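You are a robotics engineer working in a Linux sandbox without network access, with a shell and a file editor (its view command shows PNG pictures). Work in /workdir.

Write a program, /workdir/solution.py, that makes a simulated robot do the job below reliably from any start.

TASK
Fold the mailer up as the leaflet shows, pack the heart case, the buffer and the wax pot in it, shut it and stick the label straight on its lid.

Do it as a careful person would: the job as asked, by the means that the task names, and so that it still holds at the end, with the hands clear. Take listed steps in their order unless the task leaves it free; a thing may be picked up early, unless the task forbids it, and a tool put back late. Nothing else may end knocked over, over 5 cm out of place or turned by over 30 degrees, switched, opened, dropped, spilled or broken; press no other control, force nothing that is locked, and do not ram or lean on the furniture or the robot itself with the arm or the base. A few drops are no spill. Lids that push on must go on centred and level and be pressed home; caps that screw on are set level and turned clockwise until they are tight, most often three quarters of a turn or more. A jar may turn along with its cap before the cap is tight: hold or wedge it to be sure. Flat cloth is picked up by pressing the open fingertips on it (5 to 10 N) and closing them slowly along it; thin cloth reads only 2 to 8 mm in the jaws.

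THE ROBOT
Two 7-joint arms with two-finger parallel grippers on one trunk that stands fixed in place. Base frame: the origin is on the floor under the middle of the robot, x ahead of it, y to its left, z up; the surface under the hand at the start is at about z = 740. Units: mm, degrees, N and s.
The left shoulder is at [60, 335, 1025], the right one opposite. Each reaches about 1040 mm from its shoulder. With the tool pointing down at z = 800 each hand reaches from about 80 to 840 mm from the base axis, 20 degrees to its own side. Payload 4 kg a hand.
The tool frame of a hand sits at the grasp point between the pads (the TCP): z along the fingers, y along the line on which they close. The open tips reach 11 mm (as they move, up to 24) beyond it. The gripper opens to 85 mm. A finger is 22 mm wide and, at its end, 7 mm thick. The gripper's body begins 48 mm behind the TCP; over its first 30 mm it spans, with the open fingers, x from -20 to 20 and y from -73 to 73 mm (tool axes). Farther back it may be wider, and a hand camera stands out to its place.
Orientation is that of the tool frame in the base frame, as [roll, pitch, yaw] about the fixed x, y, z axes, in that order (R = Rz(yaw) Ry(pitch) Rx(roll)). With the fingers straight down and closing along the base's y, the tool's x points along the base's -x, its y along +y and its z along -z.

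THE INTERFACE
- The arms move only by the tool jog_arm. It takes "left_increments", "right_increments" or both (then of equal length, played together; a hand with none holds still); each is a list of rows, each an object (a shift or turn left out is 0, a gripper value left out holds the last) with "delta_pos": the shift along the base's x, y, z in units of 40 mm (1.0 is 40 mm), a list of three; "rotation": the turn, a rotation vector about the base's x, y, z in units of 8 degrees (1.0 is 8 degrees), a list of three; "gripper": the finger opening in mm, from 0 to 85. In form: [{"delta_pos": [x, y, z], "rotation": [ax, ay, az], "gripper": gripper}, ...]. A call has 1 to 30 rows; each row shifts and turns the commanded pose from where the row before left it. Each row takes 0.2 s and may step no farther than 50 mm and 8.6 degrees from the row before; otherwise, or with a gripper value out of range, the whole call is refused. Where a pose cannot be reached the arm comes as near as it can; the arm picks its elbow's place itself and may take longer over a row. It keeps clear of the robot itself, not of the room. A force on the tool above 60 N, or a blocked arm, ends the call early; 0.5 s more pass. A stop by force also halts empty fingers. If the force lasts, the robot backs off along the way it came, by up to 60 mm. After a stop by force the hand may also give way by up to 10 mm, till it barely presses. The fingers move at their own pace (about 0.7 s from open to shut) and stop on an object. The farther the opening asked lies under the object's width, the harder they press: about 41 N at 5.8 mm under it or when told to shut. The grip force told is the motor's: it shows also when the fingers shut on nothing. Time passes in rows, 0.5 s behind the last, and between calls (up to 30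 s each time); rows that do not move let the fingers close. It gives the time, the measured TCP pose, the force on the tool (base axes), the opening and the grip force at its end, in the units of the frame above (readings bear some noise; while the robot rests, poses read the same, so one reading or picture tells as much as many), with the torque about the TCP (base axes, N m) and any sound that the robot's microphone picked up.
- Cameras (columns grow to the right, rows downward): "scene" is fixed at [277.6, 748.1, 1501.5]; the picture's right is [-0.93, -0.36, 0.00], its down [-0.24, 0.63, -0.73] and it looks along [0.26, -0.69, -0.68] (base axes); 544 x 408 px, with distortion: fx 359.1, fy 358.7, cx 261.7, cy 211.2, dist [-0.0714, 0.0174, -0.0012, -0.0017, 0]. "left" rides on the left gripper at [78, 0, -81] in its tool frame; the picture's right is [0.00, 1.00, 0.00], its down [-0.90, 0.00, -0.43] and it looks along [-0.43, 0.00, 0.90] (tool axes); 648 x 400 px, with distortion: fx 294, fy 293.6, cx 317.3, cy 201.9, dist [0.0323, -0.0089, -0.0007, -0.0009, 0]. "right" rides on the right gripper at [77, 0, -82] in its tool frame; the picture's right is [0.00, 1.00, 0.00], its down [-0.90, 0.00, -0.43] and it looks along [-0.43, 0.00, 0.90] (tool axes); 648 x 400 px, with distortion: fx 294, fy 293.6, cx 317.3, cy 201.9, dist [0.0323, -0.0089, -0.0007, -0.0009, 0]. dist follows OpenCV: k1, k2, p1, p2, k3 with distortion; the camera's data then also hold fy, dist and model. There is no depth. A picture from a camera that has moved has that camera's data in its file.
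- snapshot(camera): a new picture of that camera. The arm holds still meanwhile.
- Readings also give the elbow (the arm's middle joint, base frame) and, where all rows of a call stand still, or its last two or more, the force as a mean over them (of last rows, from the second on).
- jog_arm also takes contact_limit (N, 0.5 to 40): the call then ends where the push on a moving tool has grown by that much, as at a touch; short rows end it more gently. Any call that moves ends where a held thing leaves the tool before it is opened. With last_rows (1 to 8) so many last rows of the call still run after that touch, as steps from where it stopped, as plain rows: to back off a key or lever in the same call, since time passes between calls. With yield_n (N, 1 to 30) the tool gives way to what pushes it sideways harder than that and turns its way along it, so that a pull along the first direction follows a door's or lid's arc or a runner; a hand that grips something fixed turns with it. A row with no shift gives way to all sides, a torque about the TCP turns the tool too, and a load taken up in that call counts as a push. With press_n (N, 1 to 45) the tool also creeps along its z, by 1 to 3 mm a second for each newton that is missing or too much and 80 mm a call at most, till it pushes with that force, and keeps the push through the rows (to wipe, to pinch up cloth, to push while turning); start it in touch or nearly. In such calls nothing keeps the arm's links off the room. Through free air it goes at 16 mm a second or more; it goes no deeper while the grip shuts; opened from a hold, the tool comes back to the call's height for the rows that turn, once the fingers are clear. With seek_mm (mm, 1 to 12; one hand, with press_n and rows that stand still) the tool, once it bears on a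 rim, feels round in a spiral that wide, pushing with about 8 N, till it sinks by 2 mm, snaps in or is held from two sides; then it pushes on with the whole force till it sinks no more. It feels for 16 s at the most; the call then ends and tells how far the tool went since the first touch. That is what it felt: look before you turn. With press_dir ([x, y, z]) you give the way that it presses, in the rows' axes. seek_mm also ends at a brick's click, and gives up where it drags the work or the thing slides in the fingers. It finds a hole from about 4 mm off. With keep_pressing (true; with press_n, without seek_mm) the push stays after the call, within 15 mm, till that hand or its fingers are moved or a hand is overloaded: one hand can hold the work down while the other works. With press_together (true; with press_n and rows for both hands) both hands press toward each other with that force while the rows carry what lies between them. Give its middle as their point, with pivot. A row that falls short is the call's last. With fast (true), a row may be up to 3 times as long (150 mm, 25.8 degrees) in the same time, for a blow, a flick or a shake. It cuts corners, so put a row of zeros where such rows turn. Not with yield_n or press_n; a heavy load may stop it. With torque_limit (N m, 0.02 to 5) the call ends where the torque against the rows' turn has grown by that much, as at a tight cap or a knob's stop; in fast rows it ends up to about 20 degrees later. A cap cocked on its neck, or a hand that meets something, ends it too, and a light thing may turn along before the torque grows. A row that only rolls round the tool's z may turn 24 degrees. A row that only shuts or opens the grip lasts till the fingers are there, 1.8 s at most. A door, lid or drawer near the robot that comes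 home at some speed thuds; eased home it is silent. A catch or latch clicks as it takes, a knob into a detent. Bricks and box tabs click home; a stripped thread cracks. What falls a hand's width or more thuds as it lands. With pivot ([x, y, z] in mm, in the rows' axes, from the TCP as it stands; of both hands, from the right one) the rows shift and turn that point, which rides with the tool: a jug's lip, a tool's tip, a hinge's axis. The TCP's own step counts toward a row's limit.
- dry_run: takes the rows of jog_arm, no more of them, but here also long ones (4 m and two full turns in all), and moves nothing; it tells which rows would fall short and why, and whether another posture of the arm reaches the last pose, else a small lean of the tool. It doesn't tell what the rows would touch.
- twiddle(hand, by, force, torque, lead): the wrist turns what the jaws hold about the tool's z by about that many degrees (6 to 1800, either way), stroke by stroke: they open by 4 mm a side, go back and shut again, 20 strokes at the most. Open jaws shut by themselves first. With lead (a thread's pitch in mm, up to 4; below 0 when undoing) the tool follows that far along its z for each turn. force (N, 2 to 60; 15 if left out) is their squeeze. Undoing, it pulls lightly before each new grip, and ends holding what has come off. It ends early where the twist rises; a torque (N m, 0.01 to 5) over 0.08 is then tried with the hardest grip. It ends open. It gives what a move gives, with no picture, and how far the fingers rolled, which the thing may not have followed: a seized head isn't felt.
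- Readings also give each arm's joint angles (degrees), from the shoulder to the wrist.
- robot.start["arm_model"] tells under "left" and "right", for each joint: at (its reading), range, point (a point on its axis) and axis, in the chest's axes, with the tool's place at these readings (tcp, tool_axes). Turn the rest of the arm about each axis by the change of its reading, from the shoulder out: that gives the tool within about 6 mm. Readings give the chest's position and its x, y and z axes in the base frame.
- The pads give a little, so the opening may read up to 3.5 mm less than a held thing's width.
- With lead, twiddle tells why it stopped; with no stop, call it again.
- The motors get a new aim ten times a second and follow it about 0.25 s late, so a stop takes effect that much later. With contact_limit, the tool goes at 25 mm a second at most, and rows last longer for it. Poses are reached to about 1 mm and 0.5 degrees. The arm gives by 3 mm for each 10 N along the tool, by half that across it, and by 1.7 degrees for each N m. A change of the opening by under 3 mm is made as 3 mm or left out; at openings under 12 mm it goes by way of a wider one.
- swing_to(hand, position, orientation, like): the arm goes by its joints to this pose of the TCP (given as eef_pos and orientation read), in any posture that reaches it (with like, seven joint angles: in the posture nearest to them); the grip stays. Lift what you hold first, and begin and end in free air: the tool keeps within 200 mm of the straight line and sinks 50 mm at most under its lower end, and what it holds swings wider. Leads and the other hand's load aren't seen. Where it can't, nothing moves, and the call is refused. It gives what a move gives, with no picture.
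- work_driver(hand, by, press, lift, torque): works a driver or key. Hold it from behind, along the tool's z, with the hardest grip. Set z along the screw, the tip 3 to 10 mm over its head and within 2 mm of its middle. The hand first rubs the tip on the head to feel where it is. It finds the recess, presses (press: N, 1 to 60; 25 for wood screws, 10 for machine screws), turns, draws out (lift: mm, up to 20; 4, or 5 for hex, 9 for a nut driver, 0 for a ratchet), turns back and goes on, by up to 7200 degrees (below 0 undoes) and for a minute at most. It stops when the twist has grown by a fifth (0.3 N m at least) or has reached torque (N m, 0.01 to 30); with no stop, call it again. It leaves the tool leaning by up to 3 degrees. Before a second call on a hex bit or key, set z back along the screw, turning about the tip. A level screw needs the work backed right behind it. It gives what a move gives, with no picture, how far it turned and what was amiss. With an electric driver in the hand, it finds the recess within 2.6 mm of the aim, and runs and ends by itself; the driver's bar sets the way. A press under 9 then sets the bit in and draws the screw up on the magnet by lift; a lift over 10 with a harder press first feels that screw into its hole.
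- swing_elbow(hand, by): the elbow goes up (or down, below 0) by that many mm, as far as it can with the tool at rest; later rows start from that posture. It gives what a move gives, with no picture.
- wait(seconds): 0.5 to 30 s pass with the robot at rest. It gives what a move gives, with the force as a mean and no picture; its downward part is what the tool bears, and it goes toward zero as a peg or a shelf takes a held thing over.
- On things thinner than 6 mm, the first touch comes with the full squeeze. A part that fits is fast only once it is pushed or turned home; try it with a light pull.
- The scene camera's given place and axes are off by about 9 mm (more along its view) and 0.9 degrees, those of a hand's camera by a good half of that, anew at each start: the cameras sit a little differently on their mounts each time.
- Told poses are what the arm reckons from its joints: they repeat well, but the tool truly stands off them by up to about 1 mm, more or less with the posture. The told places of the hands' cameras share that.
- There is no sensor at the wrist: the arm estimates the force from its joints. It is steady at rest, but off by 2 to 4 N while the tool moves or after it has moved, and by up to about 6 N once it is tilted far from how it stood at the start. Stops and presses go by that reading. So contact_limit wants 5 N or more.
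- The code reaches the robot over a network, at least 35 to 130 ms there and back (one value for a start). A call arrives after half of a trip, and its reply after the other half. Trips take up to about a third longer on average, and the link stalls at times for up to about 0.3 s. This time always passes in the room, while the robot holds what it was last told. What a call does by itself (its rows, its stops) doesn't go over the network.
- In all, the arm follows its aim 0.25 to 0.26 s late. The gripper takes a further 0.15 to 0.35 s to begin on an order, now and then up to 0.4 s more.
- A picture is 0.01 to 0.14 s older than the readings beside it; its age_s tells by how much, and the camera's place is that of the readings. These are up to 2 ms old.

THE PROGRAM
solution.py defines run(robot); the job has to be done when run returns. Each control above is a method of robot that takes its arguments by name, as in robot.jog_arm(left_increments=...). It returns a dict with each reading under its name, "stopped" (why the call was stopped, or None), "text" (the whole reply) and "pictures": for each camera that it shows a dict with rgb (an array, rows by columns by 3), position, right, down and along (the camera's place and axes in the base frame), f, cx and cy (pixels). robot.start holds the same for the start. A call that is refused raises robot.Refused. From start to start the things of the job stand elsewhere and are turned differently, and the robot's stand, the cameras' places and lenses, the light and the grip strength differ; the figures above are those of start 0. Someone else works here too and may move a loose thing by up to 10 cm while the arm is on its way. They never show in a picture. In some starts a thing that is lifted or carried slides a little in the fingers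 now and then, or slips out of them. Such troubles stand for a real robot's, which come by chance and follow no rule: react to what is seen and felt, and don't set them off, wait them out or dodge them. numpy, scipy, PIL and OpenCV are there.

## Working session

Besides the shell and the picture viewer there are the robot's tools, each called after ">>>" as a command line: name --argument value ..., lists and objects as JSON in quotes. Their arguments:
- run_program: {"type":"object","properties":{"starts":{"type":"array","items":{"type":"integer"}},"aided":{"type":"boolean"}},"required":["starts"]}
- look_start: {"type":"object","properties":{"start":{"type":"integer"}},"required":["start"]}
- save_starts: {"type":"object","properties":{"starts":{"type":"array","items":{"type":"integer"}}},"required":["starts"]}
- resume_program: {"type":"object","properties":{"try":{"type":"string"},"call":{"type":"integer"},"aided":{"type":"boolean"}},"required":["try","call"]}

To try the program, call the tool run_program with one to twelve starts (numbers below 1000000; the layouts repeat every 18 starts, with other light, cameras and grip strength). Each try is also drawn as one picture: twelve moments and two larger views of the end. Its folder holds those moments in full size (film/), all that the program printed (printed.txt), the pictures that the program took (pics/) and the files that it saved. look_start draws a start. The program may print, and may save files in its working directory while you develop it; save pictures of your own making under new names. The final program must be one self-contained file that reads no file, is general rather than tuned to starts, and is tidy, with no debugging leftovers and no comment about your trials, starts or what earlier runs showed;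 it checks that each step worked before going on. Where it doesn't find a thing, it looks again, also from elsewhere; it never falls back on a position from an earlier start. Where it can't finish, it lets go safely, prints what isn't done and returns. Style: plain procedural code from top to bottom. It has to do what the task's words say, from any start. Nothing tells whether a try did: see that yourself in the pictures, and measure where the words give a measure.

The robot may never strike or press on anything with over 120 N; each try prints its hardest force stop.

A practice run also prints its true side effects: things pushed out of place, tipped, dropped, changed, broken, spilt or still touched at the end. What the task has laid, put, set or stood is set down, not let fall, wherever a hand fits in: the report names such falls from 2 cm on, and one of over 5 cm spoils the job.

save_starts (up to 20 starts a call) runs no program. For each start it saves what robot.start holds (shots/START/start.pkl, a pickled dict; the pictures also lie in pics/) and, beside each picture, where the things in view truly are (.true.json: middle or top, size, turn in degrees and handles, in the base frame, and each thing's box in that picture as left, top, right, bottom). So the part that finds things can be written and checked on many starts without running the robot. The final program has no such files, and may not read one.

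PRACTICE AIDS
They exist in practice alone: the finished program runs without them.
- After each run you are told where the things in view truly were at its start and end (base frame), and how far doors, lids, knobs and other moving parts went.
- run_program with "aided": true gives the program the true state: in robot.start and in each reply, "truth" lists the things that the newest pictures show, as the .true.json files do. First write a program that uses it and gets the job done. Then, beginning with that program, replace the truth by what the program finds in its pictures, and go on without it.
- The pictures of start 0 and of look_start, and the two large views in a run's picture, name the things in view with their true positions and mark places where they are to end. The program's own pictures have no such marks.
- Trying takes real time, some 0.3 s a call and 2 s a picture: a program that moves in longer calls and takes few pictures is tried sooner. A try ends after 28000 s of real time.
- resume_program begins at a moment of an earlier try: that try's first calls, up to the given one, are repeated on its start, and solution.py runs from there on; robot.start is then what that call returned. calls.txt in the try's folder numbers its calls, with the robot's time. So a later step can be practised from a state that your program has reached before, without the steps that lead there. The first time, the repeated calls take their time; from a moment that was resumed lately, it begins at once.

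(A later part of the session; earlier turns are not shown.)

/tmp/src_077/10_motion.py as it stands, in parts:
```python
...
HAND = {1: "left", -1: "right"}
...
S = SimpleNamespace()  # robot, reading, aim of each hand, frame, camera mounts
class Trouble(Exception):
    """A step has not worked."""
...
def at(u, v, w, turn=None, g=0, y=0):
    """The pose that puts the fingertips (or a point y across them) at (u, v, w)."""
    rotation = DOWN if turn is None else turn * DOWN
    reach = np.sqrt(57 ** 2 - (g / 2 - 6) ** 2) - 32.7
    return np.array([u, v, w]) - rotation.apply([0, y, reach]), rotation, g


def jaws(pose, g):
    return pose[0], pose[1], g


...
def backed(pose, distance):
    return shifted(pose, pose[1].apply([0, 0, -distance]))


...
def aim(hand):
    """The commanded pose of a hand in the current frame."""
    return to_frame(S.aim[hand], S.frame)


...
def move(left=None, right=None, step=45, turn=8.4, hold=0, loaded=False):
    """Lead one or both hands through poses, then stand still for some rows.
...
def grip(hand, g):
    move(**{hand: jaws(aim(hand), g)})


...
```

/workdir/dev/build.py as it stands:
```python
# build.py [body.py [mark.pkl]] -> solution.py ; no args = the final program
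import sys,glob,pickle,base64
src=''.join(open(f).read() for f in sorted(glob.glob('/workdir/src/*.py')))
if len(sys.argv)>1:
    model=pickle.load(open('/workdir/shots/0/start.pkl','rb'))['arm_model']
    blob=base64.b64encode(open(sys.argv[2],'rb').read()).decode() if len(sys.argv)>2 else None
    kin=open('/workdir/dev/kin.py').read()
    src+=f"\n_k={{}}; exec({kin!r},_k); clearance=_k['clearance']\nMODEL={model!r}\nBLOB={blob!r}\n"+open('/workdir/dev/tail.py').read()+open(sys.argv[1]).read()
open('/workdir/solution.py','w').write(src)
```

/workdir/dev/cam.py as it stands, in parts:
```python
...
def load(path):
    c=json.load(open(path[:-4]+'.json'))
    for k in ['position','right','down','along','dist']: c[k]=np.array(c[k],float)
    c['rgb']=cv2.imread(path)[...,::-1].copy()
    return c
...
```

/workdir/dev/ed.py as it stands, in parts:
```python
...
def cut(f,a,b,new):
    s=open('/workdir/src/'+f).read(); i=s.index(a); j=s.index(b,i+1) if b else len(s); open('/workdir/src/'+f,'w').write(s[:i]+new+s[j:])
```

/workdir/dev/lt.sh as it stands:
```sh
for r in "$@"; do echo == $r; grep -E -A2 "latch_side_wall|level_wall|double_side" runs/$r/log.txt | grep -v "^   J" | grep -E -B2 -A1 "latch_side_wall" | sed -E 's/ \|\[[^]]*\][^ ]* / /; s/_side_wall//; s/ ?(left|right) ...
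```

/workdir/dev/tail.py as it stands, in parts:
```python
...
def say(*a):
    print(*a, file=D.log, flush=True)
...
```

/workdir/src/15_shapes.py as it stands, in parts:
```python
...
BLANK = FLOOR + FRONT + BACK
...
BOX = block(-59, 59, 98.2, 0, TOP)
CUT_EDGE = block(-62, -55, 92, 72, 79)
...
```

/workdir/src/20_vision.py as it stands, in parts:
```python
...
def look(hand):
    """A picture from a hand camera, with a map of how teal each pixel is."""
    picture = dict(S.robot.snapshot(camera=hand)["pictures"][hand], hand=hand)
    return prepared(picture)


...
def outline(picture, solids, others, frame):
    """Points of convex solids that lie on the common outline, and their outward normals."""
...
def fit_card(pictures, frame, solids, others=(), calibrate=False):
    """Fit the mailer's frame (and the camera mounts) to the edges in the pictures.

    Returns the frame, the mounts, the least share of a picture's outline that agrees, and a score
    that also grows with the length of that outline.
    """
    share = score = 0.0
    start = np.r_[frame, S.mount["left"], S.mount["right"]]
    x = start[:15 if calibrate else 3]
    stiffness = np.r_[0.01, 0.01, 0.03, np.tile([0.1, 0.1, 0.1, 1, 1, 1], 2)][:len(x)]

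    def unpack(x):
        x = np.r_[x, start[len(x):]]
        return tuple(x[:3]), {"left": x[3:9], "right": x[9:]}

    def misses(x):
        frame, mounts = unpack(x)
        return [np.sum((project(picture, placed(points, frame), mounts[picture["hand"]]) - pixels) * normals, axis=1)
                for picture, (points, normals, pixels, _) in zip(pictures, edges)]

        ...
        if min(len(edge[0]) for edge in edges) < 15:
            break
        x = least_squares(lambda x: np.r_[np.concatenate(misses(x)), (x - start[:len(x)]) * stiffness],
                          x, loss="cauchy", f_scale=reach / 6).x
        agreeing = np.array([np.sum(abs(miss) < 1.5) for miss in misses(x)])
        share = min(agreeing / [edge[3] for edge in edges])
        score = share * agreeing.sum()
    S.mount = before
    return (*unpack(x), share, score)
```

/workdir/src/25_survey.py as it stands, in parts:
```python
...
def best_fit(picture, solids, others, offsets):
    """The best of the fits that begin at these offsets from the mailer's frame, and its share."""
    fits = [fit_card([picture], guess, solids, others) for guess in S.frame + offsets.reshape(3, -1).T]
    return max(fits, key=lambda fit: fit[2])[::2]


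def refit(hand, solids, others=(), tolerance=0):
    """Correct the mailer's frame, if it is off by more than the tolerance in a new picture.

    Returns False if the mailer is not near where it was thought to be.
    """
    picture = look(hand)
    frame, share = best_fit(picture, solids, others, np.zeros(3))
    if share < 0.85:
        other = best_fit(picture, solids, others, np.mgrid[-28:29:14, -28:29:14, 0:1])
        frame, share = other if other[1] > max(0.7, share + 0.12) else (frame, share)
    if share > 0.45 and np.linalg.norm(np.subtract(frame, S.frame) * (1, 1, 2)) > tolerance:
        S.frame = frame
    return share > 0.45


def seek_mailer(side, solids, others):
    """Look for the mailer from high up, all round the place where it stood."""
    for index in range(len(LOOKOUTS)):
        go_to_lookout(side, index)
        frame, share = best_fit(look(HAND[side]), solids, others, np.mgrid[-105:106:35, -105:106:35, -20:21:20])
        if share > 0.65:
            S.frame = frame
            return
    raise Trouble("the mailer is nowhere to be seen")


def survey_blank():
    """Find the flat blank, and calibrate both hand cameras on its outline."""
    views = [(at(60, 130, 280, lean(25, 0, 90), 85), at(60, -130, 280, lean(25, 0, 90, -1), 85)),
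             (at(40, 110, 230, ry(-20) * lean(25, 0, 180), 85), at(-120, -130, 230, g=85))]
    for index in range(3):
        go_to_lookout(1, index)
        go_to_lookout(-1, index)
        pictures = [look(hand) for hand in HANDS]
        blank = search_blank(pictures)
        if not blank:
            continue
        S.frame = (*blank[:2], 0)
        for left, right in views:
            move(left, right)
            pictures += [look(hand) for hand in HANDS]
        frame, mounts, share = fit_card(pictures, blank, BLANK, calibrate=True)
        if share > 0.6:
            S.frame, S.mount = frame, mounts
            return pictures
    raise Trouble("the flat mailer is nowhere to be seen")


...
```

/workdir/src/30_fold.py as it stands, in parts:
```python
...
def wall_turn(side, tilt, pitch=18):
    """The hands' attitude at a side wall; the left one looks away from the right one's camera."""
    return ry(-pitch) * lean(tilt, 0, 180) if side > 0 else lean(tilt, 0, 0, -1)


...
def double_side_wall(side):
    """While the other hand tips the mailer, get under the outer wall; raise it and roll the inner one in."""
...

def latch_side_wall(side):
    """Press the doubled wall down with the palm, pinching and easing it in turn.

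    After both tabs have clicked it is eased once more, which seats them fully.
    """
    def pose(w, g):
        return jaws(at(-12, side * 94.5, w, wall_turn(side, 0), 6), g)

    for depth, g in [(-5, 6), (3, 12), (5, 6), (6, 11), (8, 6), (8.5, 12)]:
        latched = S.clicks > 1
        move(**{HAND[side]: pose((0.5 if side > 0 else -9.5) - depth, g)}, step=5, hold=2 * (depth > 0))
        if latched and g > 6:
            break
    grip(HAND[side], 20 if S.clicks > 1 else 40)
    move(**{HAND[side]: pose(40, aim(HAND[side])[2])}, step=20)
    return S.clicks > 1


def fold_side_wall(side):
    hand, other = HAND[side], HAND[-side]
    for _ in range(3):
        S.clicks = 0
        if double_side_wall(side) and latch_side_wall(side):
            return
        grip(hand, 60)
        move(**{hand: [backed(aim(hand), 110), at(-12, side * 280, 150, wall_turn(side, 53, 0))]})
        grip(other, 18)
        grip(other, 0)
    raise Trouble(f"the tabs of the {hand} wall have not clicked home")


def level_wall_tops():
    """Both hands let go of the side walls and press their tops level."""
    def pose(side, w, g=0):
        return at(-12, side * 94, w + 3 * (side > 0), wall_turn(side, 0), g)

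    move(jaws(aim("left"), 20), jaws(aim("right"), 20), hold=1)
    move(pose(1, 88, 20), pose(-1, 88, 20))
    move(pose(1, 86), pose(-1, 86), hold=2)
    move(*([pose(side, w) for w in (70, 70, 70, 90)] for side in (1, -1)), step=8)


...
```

```bash
cd /workdir; cat src/50_shut.py src/60_label.py src/90_run.py; cat dev/m1.py; cat dev/t2.py; cat /tmp/g.py
```

```text
# ---------------------------------------------------------------- shutting the lid

HINGE = np.array([59, 0, 76.35])
LID = 114


def corner_pose(side, g=0, out=0):
    """The fingers on a top corner of the upright lid."""
    return at(59, side * (58 + out * 0.707), 173 + out * 0.707, lean(45, 0, 270 if side > 0 else 90, side), g)


def wing_pose(side, angle, out=0):
    gap = 11 * abs(cos(angle)) + 3 * sin(angle) + CARD / 2 + out
    return at(59 - 45 * sin(angle) + gap * cos(angle), side * (87 + 45 * cos(angle) + gap * sin(angle)), 136,
              lean(65, -angle / 15, 180 * (side > 0), side))


def fold_wing(side):
    hand, slant = HAND[side], lean(65, 0, 180 * (side > 0), side)
    move(**{hand: [at(20, side * 195, 150, slant), at(90, side * 190, 140, slant), wing_pose(side, 0, 12)]})
    move(**{hand: [wing_pose(side, a) for a in (10, 30, 50, 70, 90, 110, 130, 145, 160, 170, 178)]}, step=14)
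    pause(4)
    move(**{hand: [wing_pose(side, a, 4) for a in (150, 120, 90)] + [at(0, side * 160, 150, slant)]}, step=30)


def take_corner(side):
    hand = HAND[side]
    move(**{hand: [corner_pose(side, 36, 90), corner_pose(side, 36)]})
    grip(hand, 0)


def fold_wings():
    """Each wing is folded flat against the lid while the other hand holds the lid."""
    ready = at(-50, 170, 180, lean(40, 0, 180))
    move([at(-40, 120, 170, lean(20, 0, 90)), ready], at(-20, -170, 210, lean(30, 0, 45, -1), 36))
    swing("left", ready, [-9, 32, -10, 111, -48, 50, 36])
    take_corner(-1)
    fold_wing(1)
    move(left=at(10, 170, 220, lean(55, 0, 225), 36))
    take_corner(1)
    grip("right", 30)
    move(right=[corner_pose(-1, 30, 90), at(10, -190, 200, lean(55, 0, 45, -1))])
    fold_wing(-1)


def tuck_grip(angle, g=0, out=0):
    pose = at(59, 58 + out * sin(70), HINGE[2] + LID + 50 + out * cos(70), lean(70, 0, 270), g)
    return turned(turned(pose, HINGE + (0, 0, LID), ry(-angle)), HINGE, ry(angle / 20))


def vee_pose(lid, tuck, g=None, out=0):
    """One finger on the tuck flap and the other behind the lid, at these two fold angles."""
    angle = lid + tuck
    gap = CARD / 2 + out + 7 * max(0, cos(angle))
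    u = 59 - LID * sin(lid) - 36 * sin(angle) + gap * cos(angle)
    w = HINGE[2] + LID * cos(lid) + 36 * cos(angle) + gap * sin(angle)
    if g is None:
        g = 59 - (w - HINGE[2]) * sin(lid) / cos(lid) + CARD / 2 / cos(lid) - u
    return at(u, 0, w, rz(90), g, g / 2)


def lid_pose(angle, radius, g, tilt=0):
    """The rear finger on the lid, this far from its hinge."""
    return at(*HINGE + ry(-angle).apply([CARD / 2, 0, radius]), ry(-tilt) * rz(90), g, -g / 2)


def crease_tuck_flap():
    steady_box([WINGS_IN])
    grip("left", 24)
    move(left=[corner_pose(1, 24, 60), tuck_grip(0, 30, 50), tuck_grip(0, 30)])
    grip("left", 0)
    move(left=[tuck_grip(a) for a in (16, 32, 48, 64, 80, 94)], hold=10)
    move(left=[tuck_grip(a) for a in (80, 66, 52)])
    grip("left", 24)
    move(left=[tuck_grip(52, 24, 55), at(0, 110, 270, lean(35, 0, 150), 40), at(10, 20, 270, lean(8, 0, 95), 44),
               vee_pose(0, 55, 44, 30)])


def tuck_in():
    """Bring the lid down with the flap bent under it, so that the flap enters behind the front wall."""
    way = [(0, 60, 44), (5, 75, 44), (9, 90, 42), (14, 100), (25, 105), (37, 111), (46, 116)]
    move(left=[vee_pose(*stage) for stage in way], step=14)
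    move(left=[turned(vee_pose(46, 116), HINGE, ry(-a)) for a in (7, 14, 20)])
    for stage in [(68, 74, 48, 15), (74, 78, 52, 8)]:
        move(left=lid_pose(*stage), step=10)
    move(right=[steady_pose(90), shifted(steady_pose(110), (0, -40, 0))], step=20)
    move(left=[lid_pose(80, 82, 52), lid_pose(86, 85, 50)], step=6)


def press_lid_home():
    for angle in (96, 102):
        move(left=lid_pose(angle, 85, 50), step=5)
        pause(3)
        if held_up("left") < 85 * sin(angle - 90):
            move(left=lid_pose(76, 85, 50), step=10)
            return
    raise Trouble("the lid does not go down")


def lid_is_shut():
    """From the right, a raised lid would hide the table beyond the left wall."""
    move(left=at(20, 150, 200, lean(30, 0, 150), 85))
    move(right=at(-10, -120, 190, lean(15, 0, 20, -1), 85))
    if not refit("right", [BOX], [CUT_EDGE]):
        return False
    picture = look("right")
    beyond = placed([(u, 112, TOP) for u in range(-55, 0, 5)], S.frame)
    return is_card(sample(picture["rgb"], project(picture, beyond)[None])).mean() < 0.3


def shut_lid():
    fold_wings()
    crease_tuck_flap()
    tuck_in()
    press_lid_home()
    if not lid_is_shut():
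        raise Trouble("the lid has not stayed shut")


# ---------------------------------------------------------------- the label

LABEL_V = -20


def label_grip(angle, u, v, w, swivel, g=0, out=0):
    """The fingers on the label's front left corner, which is bent up about (u, w) by this angle.

    The label's middle line is at v.  The swivel takes the wrist out to the right.
    """
    radius = 13 + 11 * abs(sin(swivel))
    turn = ry(angle) * rz(swivel) * ry(-90) * rz(-90)
    return backed(at(u - radius * cos(angle), v + 34 + 8 * sin(max(0, swivel)), w + radius * sin(angle), turn, g), out)


def choose_swivel(feeder):
    """The least swivel with which the wrist is not too near the shoulder."""
    def margin(swivel):
        return min(reach_margin("right", [label_grip(28, -15.2, 0, 75, swivel, 32, 40)], feeder),
                   reach_margin("right", [label_grip(48, -13.2, LABEL_V, TOP, swivel, 12, 55)], S.frame))
    return max(range(-30, 61, 5), key=lambda swivel: min(margin(swivel), 32) - abs(swivel) / 100)


def peel_label(swivel):
    """Take the label's overhanging edge, bend it up and peel the label off the feeder."""
    def pose(angle, u=-15.2, w=75, g=0):
        return to_frame(to_base(label_grip(angle, u, 0, w, swivel, g), S.where["label"]), S.frame)

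    ahead = rz(S.where["label"][2] - S.frame[2])
    before = shifted(pose(28, g=32), ahead.apply([-40, 0, 8]))
    above = shifted(pose(50, g=32), ahead.apply([-70, 0, 80]))
    move(right=[above, before])
    move(right=pose(28, g=32), step=15)
    grip("right", 0)
    move(right=pose(68), turn=6, loaded=True)
    arc = [pose(68, 15.1 - 30.3 * cos(a), 75 + 30.3 * sin(a)) for a in (15, 30, 45, 60)]
    move(right=arc + [pose(68, 15, 130), pose(60, 15, 200)], step=8, loaded=True)


def lay_label(swivel):
    """Roll the label down on the lid from its far edge, and let go once the left hand holds it."""
    def pose(angle, u, w, g=0, out=0):
        return label_grip(angle, u, LABEL_V, w, swivel, g, out)

    press = lean(45, -10, 180)
    move([at(10, 90, 130, press), at(10, 71, 92, press)], [pose(58, 20, 200), pose(55, 23, 150)], loaded=True)
    move(left=at(10, 76, 73, press), step=8)
    way = [(55, 23, 132), (55, 10, 122), (55, -1, 110), (53, -8, 98), (50, -12, 87), (48, -13.2, 80), (48, -13.2, TOP)]
    move(right=[pose(*stage) for stage in way], step=8)
    move(left=[at(10, 71, 92, press), at(34, 8, 92, press), at(34, 14, 73, press)], step=15)
    move(right=pose(48, -13.2, TOP, 12, 4), hold=2)
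    move(right=pose(48, -13.2, TOP, 12, 22), step=4)
    move(right=pose(48, -13.2, TOP, 12, 57), step=10)
    move(left=[at(34, 8, 92, press), at(10, 71, 92, press), at(10, 76, 73, press)], step=15)


def smooth_label():
    turn = ry(-15) * lean(10, 0, 0, -1)
    move(right=[at(-20, -30, 130, turn), at(2, LABEL_V, 90, turn)])
    spots = [(2, 0), (2, 33), (32, 33), (32, 0), (32, -33), (2, -33), (-28, 33), (-28, 0), (-28, -33)]
    for u, v in spots:
        above, down = at(u, LABEL_V + v, 87, turn), at(u, LABEL_V + v, TOP - 4, turn)
        move(right=[above, down, down, down, above], step=12)
    move(left=shifted(aim("left"), (0, 0, 30)), right=at(0, LABEL_V, 130, turn))
    move(left=at(20, 150, 200, lean(30, 0, 150), 85))


def stick_label():
    for _ in range(3):
        look_closely("label", -1, 45)
        swivel = choose_swivel(S.where["label"])
        peel_label(swivel)
        if opening("right") < 0.1 and find(look("right"), "label"):
            continue
        if not refit("left", [BOX], [CUT_EDGE], tolerance=7):
            seek_mailer(1, [BOX], [CUT_EDGE])
        lay_label(swivel)
        smooth_label()
        S.where["label"] = goal = (*placed((0, LABEL_V, 0), S.frame)[:2], S.frame[2])
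        look_closely("label", -1, 10)
        dx, dy, angle = np.subtract(S.where["label"], goal)
        if np.hypot(dx, dy) < 10 and abs(angle) < 5:
            return
        if np.hypot(dx, dy) < 150:
            raise Trouble("the label has not come to lie straight on its place")
    raise Trouble("the label does not come off the feeder")


# ---------------------------------------------------------------- the job

STEPS = [("fold the mailer", fold_mailer), ("pack it", pack), ("shut it", shut_lid), ("label it", stick_label)]


def let_go(hand):
    """Lower what a hand holds until it bears on something, open the fingers and draw them back."""
    try:
        if opening(hand) > 0.2 and S.reading[hand + "_finger_force"] > 5:
            S.reading = S.robot.jog_arm(**{hand + "_increments": [{"delta_pos": [0, 0, -0.3]}] * 30}, contact_limit=6)
            S.aim = {name: measured(name, S.aim[name][2]) for name in HANDS}
        grip(hand, np.clip(opening(hand) + 12, 44, 85))
        clear = backed(aim(hand), 70)
        move(**{hand: [clear, shifted(clear, (0, 0, 60))]}, step=20)
    except (Trouble, S.robot.Refused) as trouble:
        print(f"The {hand} hand is not quite clear, because {trouble}.")


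def run(robot):
    begin(robot)
    for index, (_, step) in enumerate(STEPS):
        try:
            step()
        except (Trouble, robot.Refused) as trouble:
            for hand in HANDS:
                let_go(hand)
            print(f"Stopped, because {trouble}. Not done: {', '.join(name for name, _ in STEPS[index:])}.")
            return
    print("The mailer is folded, packed, shut and labelled.")
# whole job on the kinematic mock with the true places
import sys,time; sys.path.insert(0,'/workdir/dev')
exec(open('/workdir/dev/vis.py').read())
import mock,io,contextlib,kin
from layouts import things
from multiprocessing import Pool
def truef(t,n): return (*t['centre'][:2],t['yaw']+(90 if n in('label','mailer') else 0))
def holds_card(h): return True
_d=double_side_wall
def double_side_wall(s): _d(s); return True
def holds(n): return True
def refit(*a,**k): return True
CALLS=[0]
def packed():
    move(left=at(8, 0, 135, ry(-7), 85)); CALLS[0]+=1
    k=CALLS[0]%4
    return {'heart case':np.array([(-41,-75 if k==1 else -64),(49,-10)]),'buffer':np.array([(-45,-5),(-8,74 if k==2 else 60)]),'wax pot':np.array([(2,5),(52,74 if k==3 else 55)])}
def is_card(rgb): return np.zeros(3)
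def sample(*a): return 0
def project(*a): return np.zeros(3)
def look(h): return {'rgb':0}
def trial(s):
    global find,search_blank,fit_card,clutter,draw_aside,choose_place,choose_swivel
    T=things(s); W={n:truef(T[n],n) for n in [*SOLID,'mailer']}; notes=[]
    find=lambda p,n,base=0: S.where[n] if n=='label' and n in getattr(S,'where',{}) else W[n]
    S.where={}; CALLS[0]=0
    search_blank=lambda p: W['mailer']
    fit_card=lambda *a,**k: (W['mailer'],S.mount,1)
    ymax=max(W[n][1] for n in THINGS)+130
    clutter=lambda p: np.array([(x,ymax) for x in range(200,1000,10)])
    da,cp,cs=ORIG
    def draw_aside(n,p):
        notes.append(f'{n[0]}{np.int32(W[n][:2]).tolist()}>{np.int32(p).tolist()}'.replace(' ','')); W[n]=(*p,W[n][2]); return da(n,p)
    def choose_place():
        t=time.time(); p=cp(); notes.append(f'{np.int32(W["mailer"]).tolist()}>{np.int32(p).tolist()}'.replace(' ','')); return p
    def choose_swivel(f):
        a=cs(f); notes.append(f'sw{a}'); return a
    M=mock.Mock(s,len(sys.argv)>2); out=io.StringIO()
    with contextlib.redirect_stdout(out): run(M)
    if len(sys.argv)>2: print("\n".join(l for l in out.getvalue().split("\n") if re.match(sys.argv[2],l)),flush=True); return s,notes,M.t,[]
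    L=[l for l in out.getvalue().strip().split('\n') if not l.startswith(('The mailer','['))]
    for k,h in enumerate(HANDS):
        fl=[w for w,st in M.hist if st[h][3][5]<-12]
        if fl: notes.append(f'flip{h[0]}@{fl[0]}')
    return s,notes,M.t,[l if l.startswith(('Stop','swing')) else l.split()[0]+' '+' '.join(w for w in l.split()[2:] if w.startswith(('ERR','gap'))).replace('gap','g')+('L' if 'ERR' in l.split(' r[')[0] else 'R' if 'ERR' in l else '') for l in L]
ORIG=draw_aside,choose_place,choose_swivel
if __name__=='__main__':
    for s,notes,t,L in Pool(2).imap(trial,eval(sys.argv[1])): print(s,*notes,f't{t:.0f}','ok' if not L else f'\n    {len(L)}: '+'; '.join(L[:6]))
def marked(name):
    f=globals()[name]
    def g(*a,**k):
        D.k+=1; mark(f'{name}{D.k}'); return f(*a,**k)
    globals()[name]=g
    for i,(n,s) in enumerate(STEPS):
        if s is f: STEPS[i]=(n,g)
for _n in 'raise_front_wall draw_aside fold_walls fold_side_wall change_sides pack pick_up shut_lid crease_tuck_flap tuck_in stick_label lay_label'.split(): marked(_n)
def told(name):
    f=globals()[name]
    def g(*a,**k):
        r=f(*a,**k)
        if name=='best_fit': say('   fit',np.round(r[0],1),f'{r[1]:.2f}',truth_frame() if 'mailer' in D.T else '')
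        elif name=='fit_card':
            if k.get('calibrate'): say('   cal',np.round(r[0],1),f'{r[2]:.2f}',truth_frame() if 'mailer' in D.T else '')
        elif name=='find':
            t=D.T.get(a[1])
            if r or sys._getframe(1).f_code.co_name!='<genexpr>': say('   find',a[1],r and np.round(r,1),t and (t['centre'],t['yaw'],t['tilt']))
        elif name=='packed': say('   packed',{n[0]:(p.min(0).tolist(),p.max(0).tolist()) for n,p in r.items()})
        else: say('  ',name,np.round(r,1))
        return r
    globals()[name]=g
for _n in 'packed best_fit fit_card find choose_place choose_swivel'.split(): told(_n)
_run=run
def run(robot):
    robot=Spy(robot)
    if BLOB: restore(robot,BLOB); rest()
    else: _run(robot)
exec(open('/workdir/dev/vis.py').read())
from multiprocessing import Pool
import time
MOD={('raise_front_wall','right'):None,('raise_front_wall','left'):(BLANK,[]),('raise_back_wall','right'):(FLOOR,[FRONT_UP,BACK_UP]),('carry','left'):([BOX],[LID_UP]),('packed','left'):([BOX],[LID_UP]),('steady_box','right'):None,('lid_is_shut','right'):([BOX],[CUT_EDGE]),('peel_label','left'):([BOX],[CUT_EDGE])}
J=[]
for d in sorted(glob.glob('/workdir/runs/07[4678]_*')):
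    L=[l for l in open(d+'/log.txt') if not l.startswith(('   J','   !!','MARK'))]; who=''; hist=[]
    for i,l in enumerate(L):
        m=re.match(r'#(\d+) t\d+ (\w+):',l)
        if m: who=m[2]; hist.append(who); ln=l
        m=re.match(r'#(\d+) pic (\w+) refit',l)
        if m:
            f=re.match(r'   fit \[(.*)\] (\S+) \((.*)\)',L[i+1]); k=(who,m[2]); mod=MOD[k]
            if k==('raise_front_wall','right'): mod=(FLOOR+BACK,[FRONT_UP]) if hist[-2]=='crease_front_wall' else (BLANK,[])
            if who=='steady_box': mod=([BOX],[WINGS_IN] if 'fold_wing' in hist else [LID_UP])
            J.append((d,int(m[1]),k,mod,eval(f[3])))
def job(j):
    d,n,k,mod,T=j; p=prepared(pickle.load(open(f'{d}/pic{n:03d}.pkl','rb'))); S.mount=p['mount']; out=[]
    for o in [(0,0,0)]+[tuple(x) for x in np.mgrid[-28:29:14,-28:29:14,0:1].reshape(3,-1).T if x.any()]+[(7,0,0),(-7,0,0)]:
        f,_,sh,sc=fit_card([p],np.add(p['frame'],o),*mod); out.append((*o,*np.subtract(f,T),sh,sc))
    return d[-11:],n,k,np.array(out)
if __name__=='__main__':
    t=time.time(); R=Pool(2).map(job,J); pickle.dump(R,open('/tmp/fits.pkl','wb')); print(len(R),time.time()-t)
```

```bash
cd /workdir; cat > /tmp/h.py <<'E'
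import pickle,numpy as np,collections
R=pickle.load(open('/tmp/fits.pkl','rb'))
def err(r): return np.hypot(r[3],r[4]),abs(r[5])
def old(A):
    f=A[0]
    if f[6]<0.85:
        o=A[:25][np.argmax(A[:25,6])]
        if o[6]>max(.7,f[6]+.12): f=o
    return f
def mk(k,minshare,thr=0.85,n=25):
    def rule(A):
        f=A[0]
        if f[6]<thr:
            o=A[:n][np.argmax(A[:n,7])]
            if o[6]>minshare and o[7]>k*f[7]: f=o
        return f
    return rule
rules={'first':lambda A:A[0],'old':old,'s1.0':mk(1,.0),'s1.15/.6':mk(1.15,.6),'s1.3/.6':mk(1.3,.6),'s1.15/.5':mk(1.15,.5),'s1.15/.6/27':mk(1.15,.6,n=27),'s1.3/.7':mk(1.3,.7)}
G=collections.defaultdict(list)
for d,n,k,A in R: G[k].append((d,n,A))
for k,L in G.items():
    print(k,len(L))
    for name,rule in rules.items():
        E=np.array([(*err(rule(A)),rule(A)[6]) for _,_,A in L])
        print(f'   {name:12s} pos med {np.median(E[:,0]):.1f} p90 {np.percentile(E[:,0],90):.1f} max {E[:,0].max():.1f} | ang max {E[:,1].max():.1f} | share min {E[:,2].min():.2f} med {np.median(E[:,2]):.2f} n>4: {(E[:,0]>4).sum()}')
E
python /tmp/h.py
```

```text
('raise_front_wall', 'right') 50
   first        pos med 1.2 p90 2.0 max 4.7 | ang max 0.8 | share min 0.90 med 0.97 n>4: 1
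   old          pos med 1.2 p90 2.0 max 4.7 | ang max 0.8 | share min 0.90 med 0.97 n>4: 1
   s1.0         pos med 1.2 p90 2.0 max 4.7 | ang max 0.8 | share min 0.90 med 0.97 n>4: 1
   s1.15/.6     pos med 1.2 p90 2.0 max 4.7 | ang max 0.8 | share min 0.90 med 0.97 n>4: 1
   s1.3/.6      pos med 1.2 p90 2.0 max 4.7 | ang max 0.8 | share min 0.90 med 0.97 n>4: 1
   s1.15/.5     pos med 1.2 p90 2.0 max 4.7 | ang max 0.8 | share min 0.90 med 0.97 n>4: 1
   s1.15/.6/27  pos med 1.2 p90 2.0 max 4.7 | ang max 0.8 | share min 0.90 med 0.97 n>4: 1
   s1.3/.7      pos med 1.2 p90 2.0 max 4.7 | ang max 0.8 | share min 0.90 med 0.97 n>4: 1
('raise_front_wall', 'left') 25
   first        pos med 2.0 p90 3.8 max 4.5 | ang max 1.0 | share min 0.60 med 0.93 n>4: 2
   old          pos med 2.0 p90 3.8 max 4.5 | ang max 1.0 | share min 0.60 med 0.93 n>4: 2
   s1.0         pos med 2.0 p90 3.7 max 4.1 | ang max 1.0 | share min 0.61 med 0.93 n>4: 1
   s1.15/.6     pos med 2.0 p90 3.8 max 4.5 | ang max 1.0 | share min 0.60 med 0.93 n>4: 2
   s1.3/.6      pos med 2.0 p90 3.8 max 4.5 | ang max 1.0 | share min 0.60 med 0.93 n>4: 2
   s1.15/.5     pos med 2.0 p90 3.8 max 4.5 | ang max 1.0 | share min 0.60 med 0.93 n>4: 2
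   s1.15/.6/27  pos med 2.0 p90 3.8 max 4.5 | ang max 1.0 | share min 0.60 med 0.93 n>4: 2
   s1.3/.7      pos med 2.0 p90 3.8 max 4.5 | ang max 1.0 | share min 0.60 med 0.93 n>4: 2
('raise_back_wall', 'right') 24
   first        pos med 2.8 p90 3.7 max 4.1 | ang max 1.0 | share min 0.60 med 0.76 n>4: 1
   old          pos med 2.8 p90 3.7 max 4.1 | ang max 1.0 | share min 0.60 med 0.76 n>4: 1
   s1.0         pos med 2.9 p90 3.7 max 4.1 | ang max 1.0 | share min 0.63 med 0.76 n>4: 1
   s1.15/.6     pos med 2.8 p90 3.7 max 4.1 | ang max 1.0 | share min 0.60 med 0.76 n>4: 1
   s1.3/.6      pos med 2.8 p90 3.7 max 4.1 | ang max 1.0 | share min 0.60 med 0.76 n>4: 1
   s1.15/.5     pos med 2.8 p90 3.7 max 4.1 | ang max 1.0 | share min 0.60 med 0.76 n>4: 1
   s1.15/.6/27  pos med 2.8 p90 3.7 max 4.1 | ang max 1.0 | share min 0.60 med 0.76 n>4: 1
   s1.3/.7      pos med 2.8 p90 3.7 max 4.1 | ang max 1.0 | share min 0.60 med 0.76 n>4: 1
('carry', 'left') 70
   first        pos med 1.2 p90 2.1 max 2.9 | ang max 0.5 | share min 0.70 med 0.98 n>4: 0
   old          pos med 1.2 p90 2.1 max 2.9 | ang max 0.5 | share min 0.70 med 0.98 n>4: 0
   s1.0         pos med 1.2 p90 2.0 max 2.9 | ang max 0.5 | share min 0.70 med 0.98 n>4: 0
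   s1.15/.6     pos med 1.2 p90 2.1 max 2.9 | ang max 0.5 | share min 0.70 med 0.98 n>4: 0
   s1.3/.6      pos med 1.2 p90 2.1 max 2.9 | ang max 0.5 | share min 0.70 med 0.98 n>4: 0
   s1.15/.5     pos med 1.2 p90 2.1 max 2.9 | ang max 0.5 | share min 0.70 med 0.98 n>4: 0
   s1.15/.6/27  pos med 1.2 p90 2.1 max 2.9 | ang max 0.5 | share min 0.70 med 0.98 n>4: 0
   s1.3/.7      pos med 1.2 p90 2.1 max 2.9 | ang max 0.5 | share min 0.70 med 0.98 n>4: 0
('packed', 'left') 48
   first        pos med 1.3 p90 2.3 max 3.1 | ang max 0.5 | share min 0.74 med 0.96 n>4: 0
   old          pos med 1.3 p90 2.3 max 3.1 | ang max 0.5 | share min 0.74 med 0.96 n>4: 0
   s1.0         pos med 1.3 p90 2.0 max 3.1 | ang max 0.5 | share min 0.74 med 0.96 n>4: 0
   s1.15/.6     pos med 1.3 p90 2.3 max 3.1 | ang max 0.5 | share min 0.74 med 0.96 n>4: 0
   s1.3/.6      pos med 1.3 p90 2.3 max 3.1 | ang max 0.5 | share min 0.74 med 0.96 n>4: 0
   s1.15/.5     pos med 1.3 p90 2.3 max 3.1 | ang max 0.5 | share min 0.74 med 0.96 n>4: 0
   s1.15/.6/27  pos med 1.3 p90 2.3 max 3.1 | ang max 0.5 | share min 0.74 med 0.96 n>4: 0
   s1.3/.7      pos med 1.3 p90 2.3 max 3.1 | ang max 0.5 | share min 0.74 med 0.96 n>4: 0
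('steady_box', 'right') 48
   first        pos med 1.0 p90 2.2 max 2.6 | ang max 0.6 | share min 0.85 med 0.91 n>4: 0
   old          pos med 1.0 p90 2.2 max 2.6 | ang max 0.6 | share min 0.85 med 0.91 n>4: 0
   s1.0         pos med 1.0 p90 2.1 max 2.6 | ang max 0.6 | share min 0.85 med 0.91 n>4: 0
   s1.15/.6     pos med 1.0 p90 2.2 max 2.6 | ang max 0.6 | share min 0.85 med 0.91 n>4: 0
   s1.3/.6      pos med 1.0 p90 2.2 max 2.6 | ang max 0.6 | share min 0.85 med 0.91 n>4: 0
   s1.15/.5     pos med 1.0 p90 2.2 max 2.6 | ang max 0.6 | share min 0.85 med 0.91 n>4: 0
   s1.15/.6/27  pos med 1.0 p90 2.2 max 2.6 | ang max 0.6 | share min 0.85 med 0.91 n>4: 0
   s1.3/.7      pos med 1.0 p90 2.2 max 2.6 | ang max 0.6 | share min 0.85 med 0.91 n>4: 0
('lid_is_shut', 'right') 23
   first        pos med 1.9 p90 8.8 max 10.0 | ang max 0.8 | share min 0.56 med 0.94 n>4: 8
   old          pos med 1.1 p90 2.0 max 6.7 | ang max 0.8 | share min 0.57 med 0.96 n>4: 1
   s1.0         pos med 1.1 p90 2.0 max 2.3 | ang max 0.8 | share min 0.68 med 0.96 n>4: 0
   s1.15/.6     pos med 1.1 p90 2.0 max 2.3 | ang max 0.8 | share min 0.68 med 0.96 n>4: 0
   s1.3/.6      pos med 1.1 p90 2.0 max 2.3 | ang max 0.8 | share min 0.68 med 0.96 n>4: 0
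   s1.15/.5     pos med 1.1 p90 2.0 max 2.3 | ang max 0.8 | share min 0.68 med 0.96 n>4: 0
   s1.15/.6/27  pos med 1.1 p90 2.0 max 2.3 | ang max 0.8 | share min 0.68 med 0.96 n>4: 0
   s1.3/.7      pos med 1.1 p90 2.0 max 6.7 | ang max 0.8 | share min 0.57 med 0.96 n>4: 1
('peel_label', 'left') 23
   first        pos med 1.0 p90 1.7 max 2.6 | ang max 1.1 | share min 0.59 med 0.67 n>4: 0
   old          pos med 1.1 p90 2.2 max 2.6 | ang max 1.3 | share min 0.65 med 0.89 n>4: 0
   s1.0         pos med 1.1 p90 2.2 max 2.5 | ang max 1.3 | share min 0.66 med 0.89 n>4: 0
   s1.15/.6     pos med 1.0 p90 2.0 max 2.6 | ang max 1.1 | share min 0.65 med 0.89 n>4: 0
   s1.3/.6      pos med 1.0 p90 1.8 max 2.6 | ang max 1.1 | share min 0.65 med 0.88 n>4: 0
   s1.15/.5     pos med 1.0 p90 2.0 max 2.6 | ang max 1.1 | share min 0.65 med 0.89 n>4: 0
   s1.15/.6/27  pos med 1.0 p90 2.0 max 2.6 | ang max 1.1 | share min 0.65 med 0.89 n>4: 0
   s1.3/.7      pos med 1.0 p90 1.8 max 2.6 | ang max 1.1 | share min 0.65 med 0.88 n>4: 0
```

```bash
cd /workdir; cat dev/ed.py; python - <<'E'
import sys; sys.path.insert(0,'dev')
def sub(f,a,b):
    s=open(f).read(); assert s.count(a)==1,(f,a,s.count(a)); open(f,'w').write(s.replace(a,b))
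f='src/25_survey.py'
sub(f,'''    """The best of the fits that begin at these offsets from the mailer's frame, and its share."""
    fits = [fit_card([picture], guess, solids, others) for guess in S.frame + offsets.reshape(3, -1).T]
    return max(fits, key=lambda fit: fit[2])[::2]
''','''    """The best of the fits that begin at these offsets from the mailer's frame."""
    fits = [fit_card([picture], guess, solids, others) for guess in S.frame + offsets.reshape(3, -1).T]
    return max(fits, key=lambda fit: fit.score)
''')
sub(f,'''    frame, share = best_fit(picture, solids, others, np.zeros(3))
    if share < 0.85:
        other = best_fit(picture, solids, others, np.mgrid[-28:29:14, -28:29:14, 0:1])
        frame, share = other if other[1] > max(0.7, share + 0.12) else (frame, share)
    if share > 0.45 and np.linalg.norm(np.subtract(frame, S.frame) * (1, 1, 2)) > tolerance:
        S.frame = frame
    return share > 0.45
''','''    fit = best_fit(picture, solids, others, np.zeros(3))
    if fit.share < 0.85:
        other = best_fit(picture, solids, others, np.mgrid[-28:29:14, -28:29:14, 0:1])
        if other.share > 0.6 and other.score > 1.15 * fit.score:
            fit = other
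    if fit.share > 0.45 and np.linalg.norm(np.subtract(fit.frame, S.frame) * (1, 1, 2)) > tolerance:
        S.frame = fit.frame
    return fit.share > 0.45
''')
sub(f,'''        frame, share = best_fit(look(HAND[side]), solids, others, np.mgrid[-105:106:35, -105:106:35, -20:21:20])
        if share > 0.65:
            S.frame = frame
''','''        fit = best_fit(look(HAND[side]), solids, others, np.mgrid[-105:106:35, -105:106:35, -20:21:20])
        if fit.share > 0.65:
            S.frame = fit.frame
''')
sub(f,'''        frame, mounts, share = fit_card(pictures, blank, BLANK, calibrate=True)
        if share > 0.6:
            S.frame, S.mount = frame, mounts
''','''        fit = fit_card(pictures, blank, BLANK, calibrate=True)
        if fit.share > 0.6:
            S.frame, S.mount = fit.frame, fit.mounts
''')
f='src/20_vision.py'
sub(f,'''    Returns the frame, the mounts, the least share of a picture's outline that agrees, and a score
    that also grows with the length of that outline.
''','''    The fit also has the least share of a picture's outline that agrees with it, and a score that
    grows with that share and with the length of the outline.
''')
sub(f,'''    return (*unpack(x), share, score)
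''','''    frame, mounts = unpack(x)
    return SimpleNamespace(frame=frame, mounts=mounts, share=share, score=score)
''')
sub('src/60_label.py','refit("left", [BOX], [CUT_EDGE], tolerance=7)','refit("left", [BOX], [CUT_EDGE], tolerance=2)')
sub('dev/m1.py',"fit_card=lambda *a,**k: (W['mailer'],S.mount,1)","fit_card=lambda *a,**k: SimpleNamespace(frame=W['mailer'],mounts=S.mount,share=1,score=1)")
sub('dev/t2.py',"say('   fit',np.round(r[0],1),f'{r[1]:.2f}'","say('   fit',np.round(r.frame,1),f'{r.share:.2f}'")
sub('dev/t2.py',"say('   cal',np.round(r[0],1),f'{r[2]:.2f}'","say('   cal',np.round(r.frame,1),f'{r.share:.2f}'")
E
grep -n "fit_card\|best_fit" src/*.py dev/*.py | cut -c1-150; bash dev/lt.sh 078 2>/dev/null | head -60
```

```text
def sub(f,a,b):
    s=open('/workdir/src/'+f).read(); assert s.count(a)>=1,(f,a); open('/workdir/src/'+f,'w').write(s.replace(a,b))
def cut(f,a,b,new):
    s=open('/workdir/src/'+f).read(); i=s.index(a); j=s.index(b,i+1) if b else len(s); open('/workdir/src/'+f,'w').write(s[:i]+new+s[j:])
src/20_vision.py:88:def fit_card(pictures, frame, solids, others=(), calibrate=False):
src/25_survey.py:26:def best_fit(picture, solids, others, offsets):
src/25_survey.py:28:    fits = [fit_card([picture], guess, solids, others) for guess in S.frame + offsets.reshape(3, -1).T]
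src/25_survey.py:38:    fit = best_fit(picture, solids, others, np.zeros(3))
src/25_survey.py:40:        other = best_fit(picture, solids, others, np.mgrid[-28:29:14, -28:29:14, 0:1])
src/25_survey.py:52:        fit = best_fit(look(HAND[side]), solids, others, np.mgrid[-105:106:35, -105:106:35, -20:21:20])
src/25_survey.py:74:        fit = fit_card(pictures, blank, BLANK, calibrate=True)
dev/f2.py:4:    S.frame=search_blank(P[:2]); f,S.mount,sh=fit_card(P,BLANK,calibrate=True); print(np.round(f,1),tf(P[0]),sh)
dev/m1.py:23:    global find,search_blank,fit_card,clutter,draw_aside,choose_place,choose_swivel
dev/m1.py:28:    fit_card=lambda *a,**k: SimpleNamespace(frame=W['mailer'],mounts=S.mount,share=1,score=1)
dev/t2.py:13:        if name=='best_fit': say('   fit',np.round(r.frame,1),f'{r.share:.2f}',truth_frame() if 'mailer' in D.T else '')
dev/t2.py:14:        elif name=='fit_card':
dev/t2.py:23:for _n in 'packed best_fit fit_card find choose_place choose_swivel'.split(): told(_n)
== 078
```

```bash
cd /workdir; python - <<'E'
import sys; sys.path.insert(0,'dev')
from ed import *
cut('30_fold.py','def latch_side_wall(side):','def level_wall_tops','''def latch_side_wall(side):
    """Press the doubled wall down with the palm, pinching and easing it in turn.

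    After both tabs have clicked it is eased once more, which seats them fully.
    """
    def pose(w, g):
        return jaws(at(-12, side * 94.5, w, wall_turn(side, 0), 6), g)

    S.clicks = 0
    again = [(-20, 14), (-20, 6), (6, 6), (8.5, 12)]
    for depth, g in [(-5, 6), (3, 12), (5, 6), (6, 11), (8, 6), (8.5, 12)] + 3 * again:
        latched = S.clicks > 1
        move(**{HAND[side]: pose((0.5 if side > 0 else -9.5) - depth, g)}, step=5, hold=2 * (depth > 0))
        if latched and g > 6 and depth > 0:
            break
    if S.clicks < 2:
        raise Trouble(f"the tabs of the {HAND[side]} wall have not clicked home")
    grip(HAND[side], 20)
    move(**{HAND[side]: pose(40, 20)}, step=20)


def fold_side_wall(side):
    hand, other = HAND[side], HAND[-side]
    for _ in range(3):
        if double_side_wall(side):
            return latch_side_wall(side)
        grip(hand, 60)
        move(**{hand: [backed(aim(hand), 110), at(-12, side * 280, 150, wall_turn(side, 53, 0))]})
        grip(other, 18)
        grip(other, 0)
    raise Trouble(f"the {hand} wall does not come into the fingers")


''')
E
cat dev/lt.sh; ls runs | tail -20; grep -n "click" runs/078_*/log.txt | cut -c1-170 | head -50
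```

```text
for r in "$@"; do echo == $r; grep -E -A2 "latch_side_wall|level_wall|double_side" runs/$r/log.txt | grep -v "^   J" | grep -E -B2 -A1 "latch_side_wall" | sed -E 's/ \|\[[^]]*\][^ ]* / /; s/_side_wall//; s/ ?(left|right) joints allow[^]]*\] ?\|?//g' | grep -v -x -e "--" -e "   !!" | cut -c1-150; done
076_start35
076_start38
077_start19
077_start21
077_start22
077_start28
077_start32
077_start36
078_start20
078_start26
078_start30
078_start41
078_start47
078_start49
078_start53
078_start58
079_start20
080_start20
081_start20
082_start20
runs/078_start20/log.txt:140:   !! heard: click, click
runs/078_start20/log.txt:197:   !! heard: click, click
runs/078_start26/log.txt:113:   !! heard: click, click
runs/078_start26/log.txt:172:   !! heard: click, click
runs/078_start30/log.txt:116:   !! heard: click, click
runs/078_start30/log.txt:175:   !! heard: click, click
runs/078_start41/log.txt:113:   !! heard: click, click
runs/078_start41/log.txt:172:   !! heard: click, click
runs/078_start47/log.txt:141:   !! heard: click, click
runs/078_start47/log.txt:198:   !! heard: click, click
runs/078_start49/log.txt:128:   !! heard: click, click
runs/078_start49/log.txt:192:   !! heard: click, click
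runs/078_start53/log.txt:129:   !! heard: click, click
runs/078_start53/log.txt:193:   !! heard: click, click
runs/078_start58/log.txt:129:   !! heard: click, click
runs/078_start58/log.txt:188:   !! heard: click, click
```

```bash
cd /workdir; python - <<'E'
import sys; sys.path.insert(0,'dev')
from ed import *
sub('30_fold.py','''    S.clicks = 0
    again =''','''    again =''')
sub('30_fold.py','''    hand, other = HAND[side], HAND[-side]
    for _ in range(3):
        if double''','''    hand, other, S.clicks = HAND[side], HAND[-side], 0
    for _ in range(3):
        if double''')
E
grep -n "latch_side_wall\|clicks" dev/m1.py dev/mock.py | head; timeout 500 python dev/m1.py "[0,14]"
```

```text
0 [517,-25,-16]>[517,-9,4] sw0 flipr@peel_label:32 t408 
    5: steady_box:123 g-7/20; draw_off_wall:136 g4/36; draw_off_wall:137 g-0/31; steady_box:123 g6/16; draw_off_wall:137 g7/26
14 [467,4,-34]>[437,108,4] h[407,350]>[383,422] w[527,344]>[623,344] b[324,171]>[492,423] sw35 flipl@carry:57 flipr@lay_label:46 t435 
    5: steady_box:123 g-7/20; draw_off_wall:136 g4/36; draw_off_wall:137 g-0/31; steady_box:123 g6/16; draw_off_wall:137 g7/26
```

```bash
cd /workdir; python dev/build.py; cp solution.py /tmp/solution_final_candidate.py; wc solution.py; awk 'length>120' solution.py | wc -l; python -m pyflakes solution.py 2>&1 | head
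```

```text
 1343  7564 57580 solution.py
0
python3.13: No module named pyflakes
```

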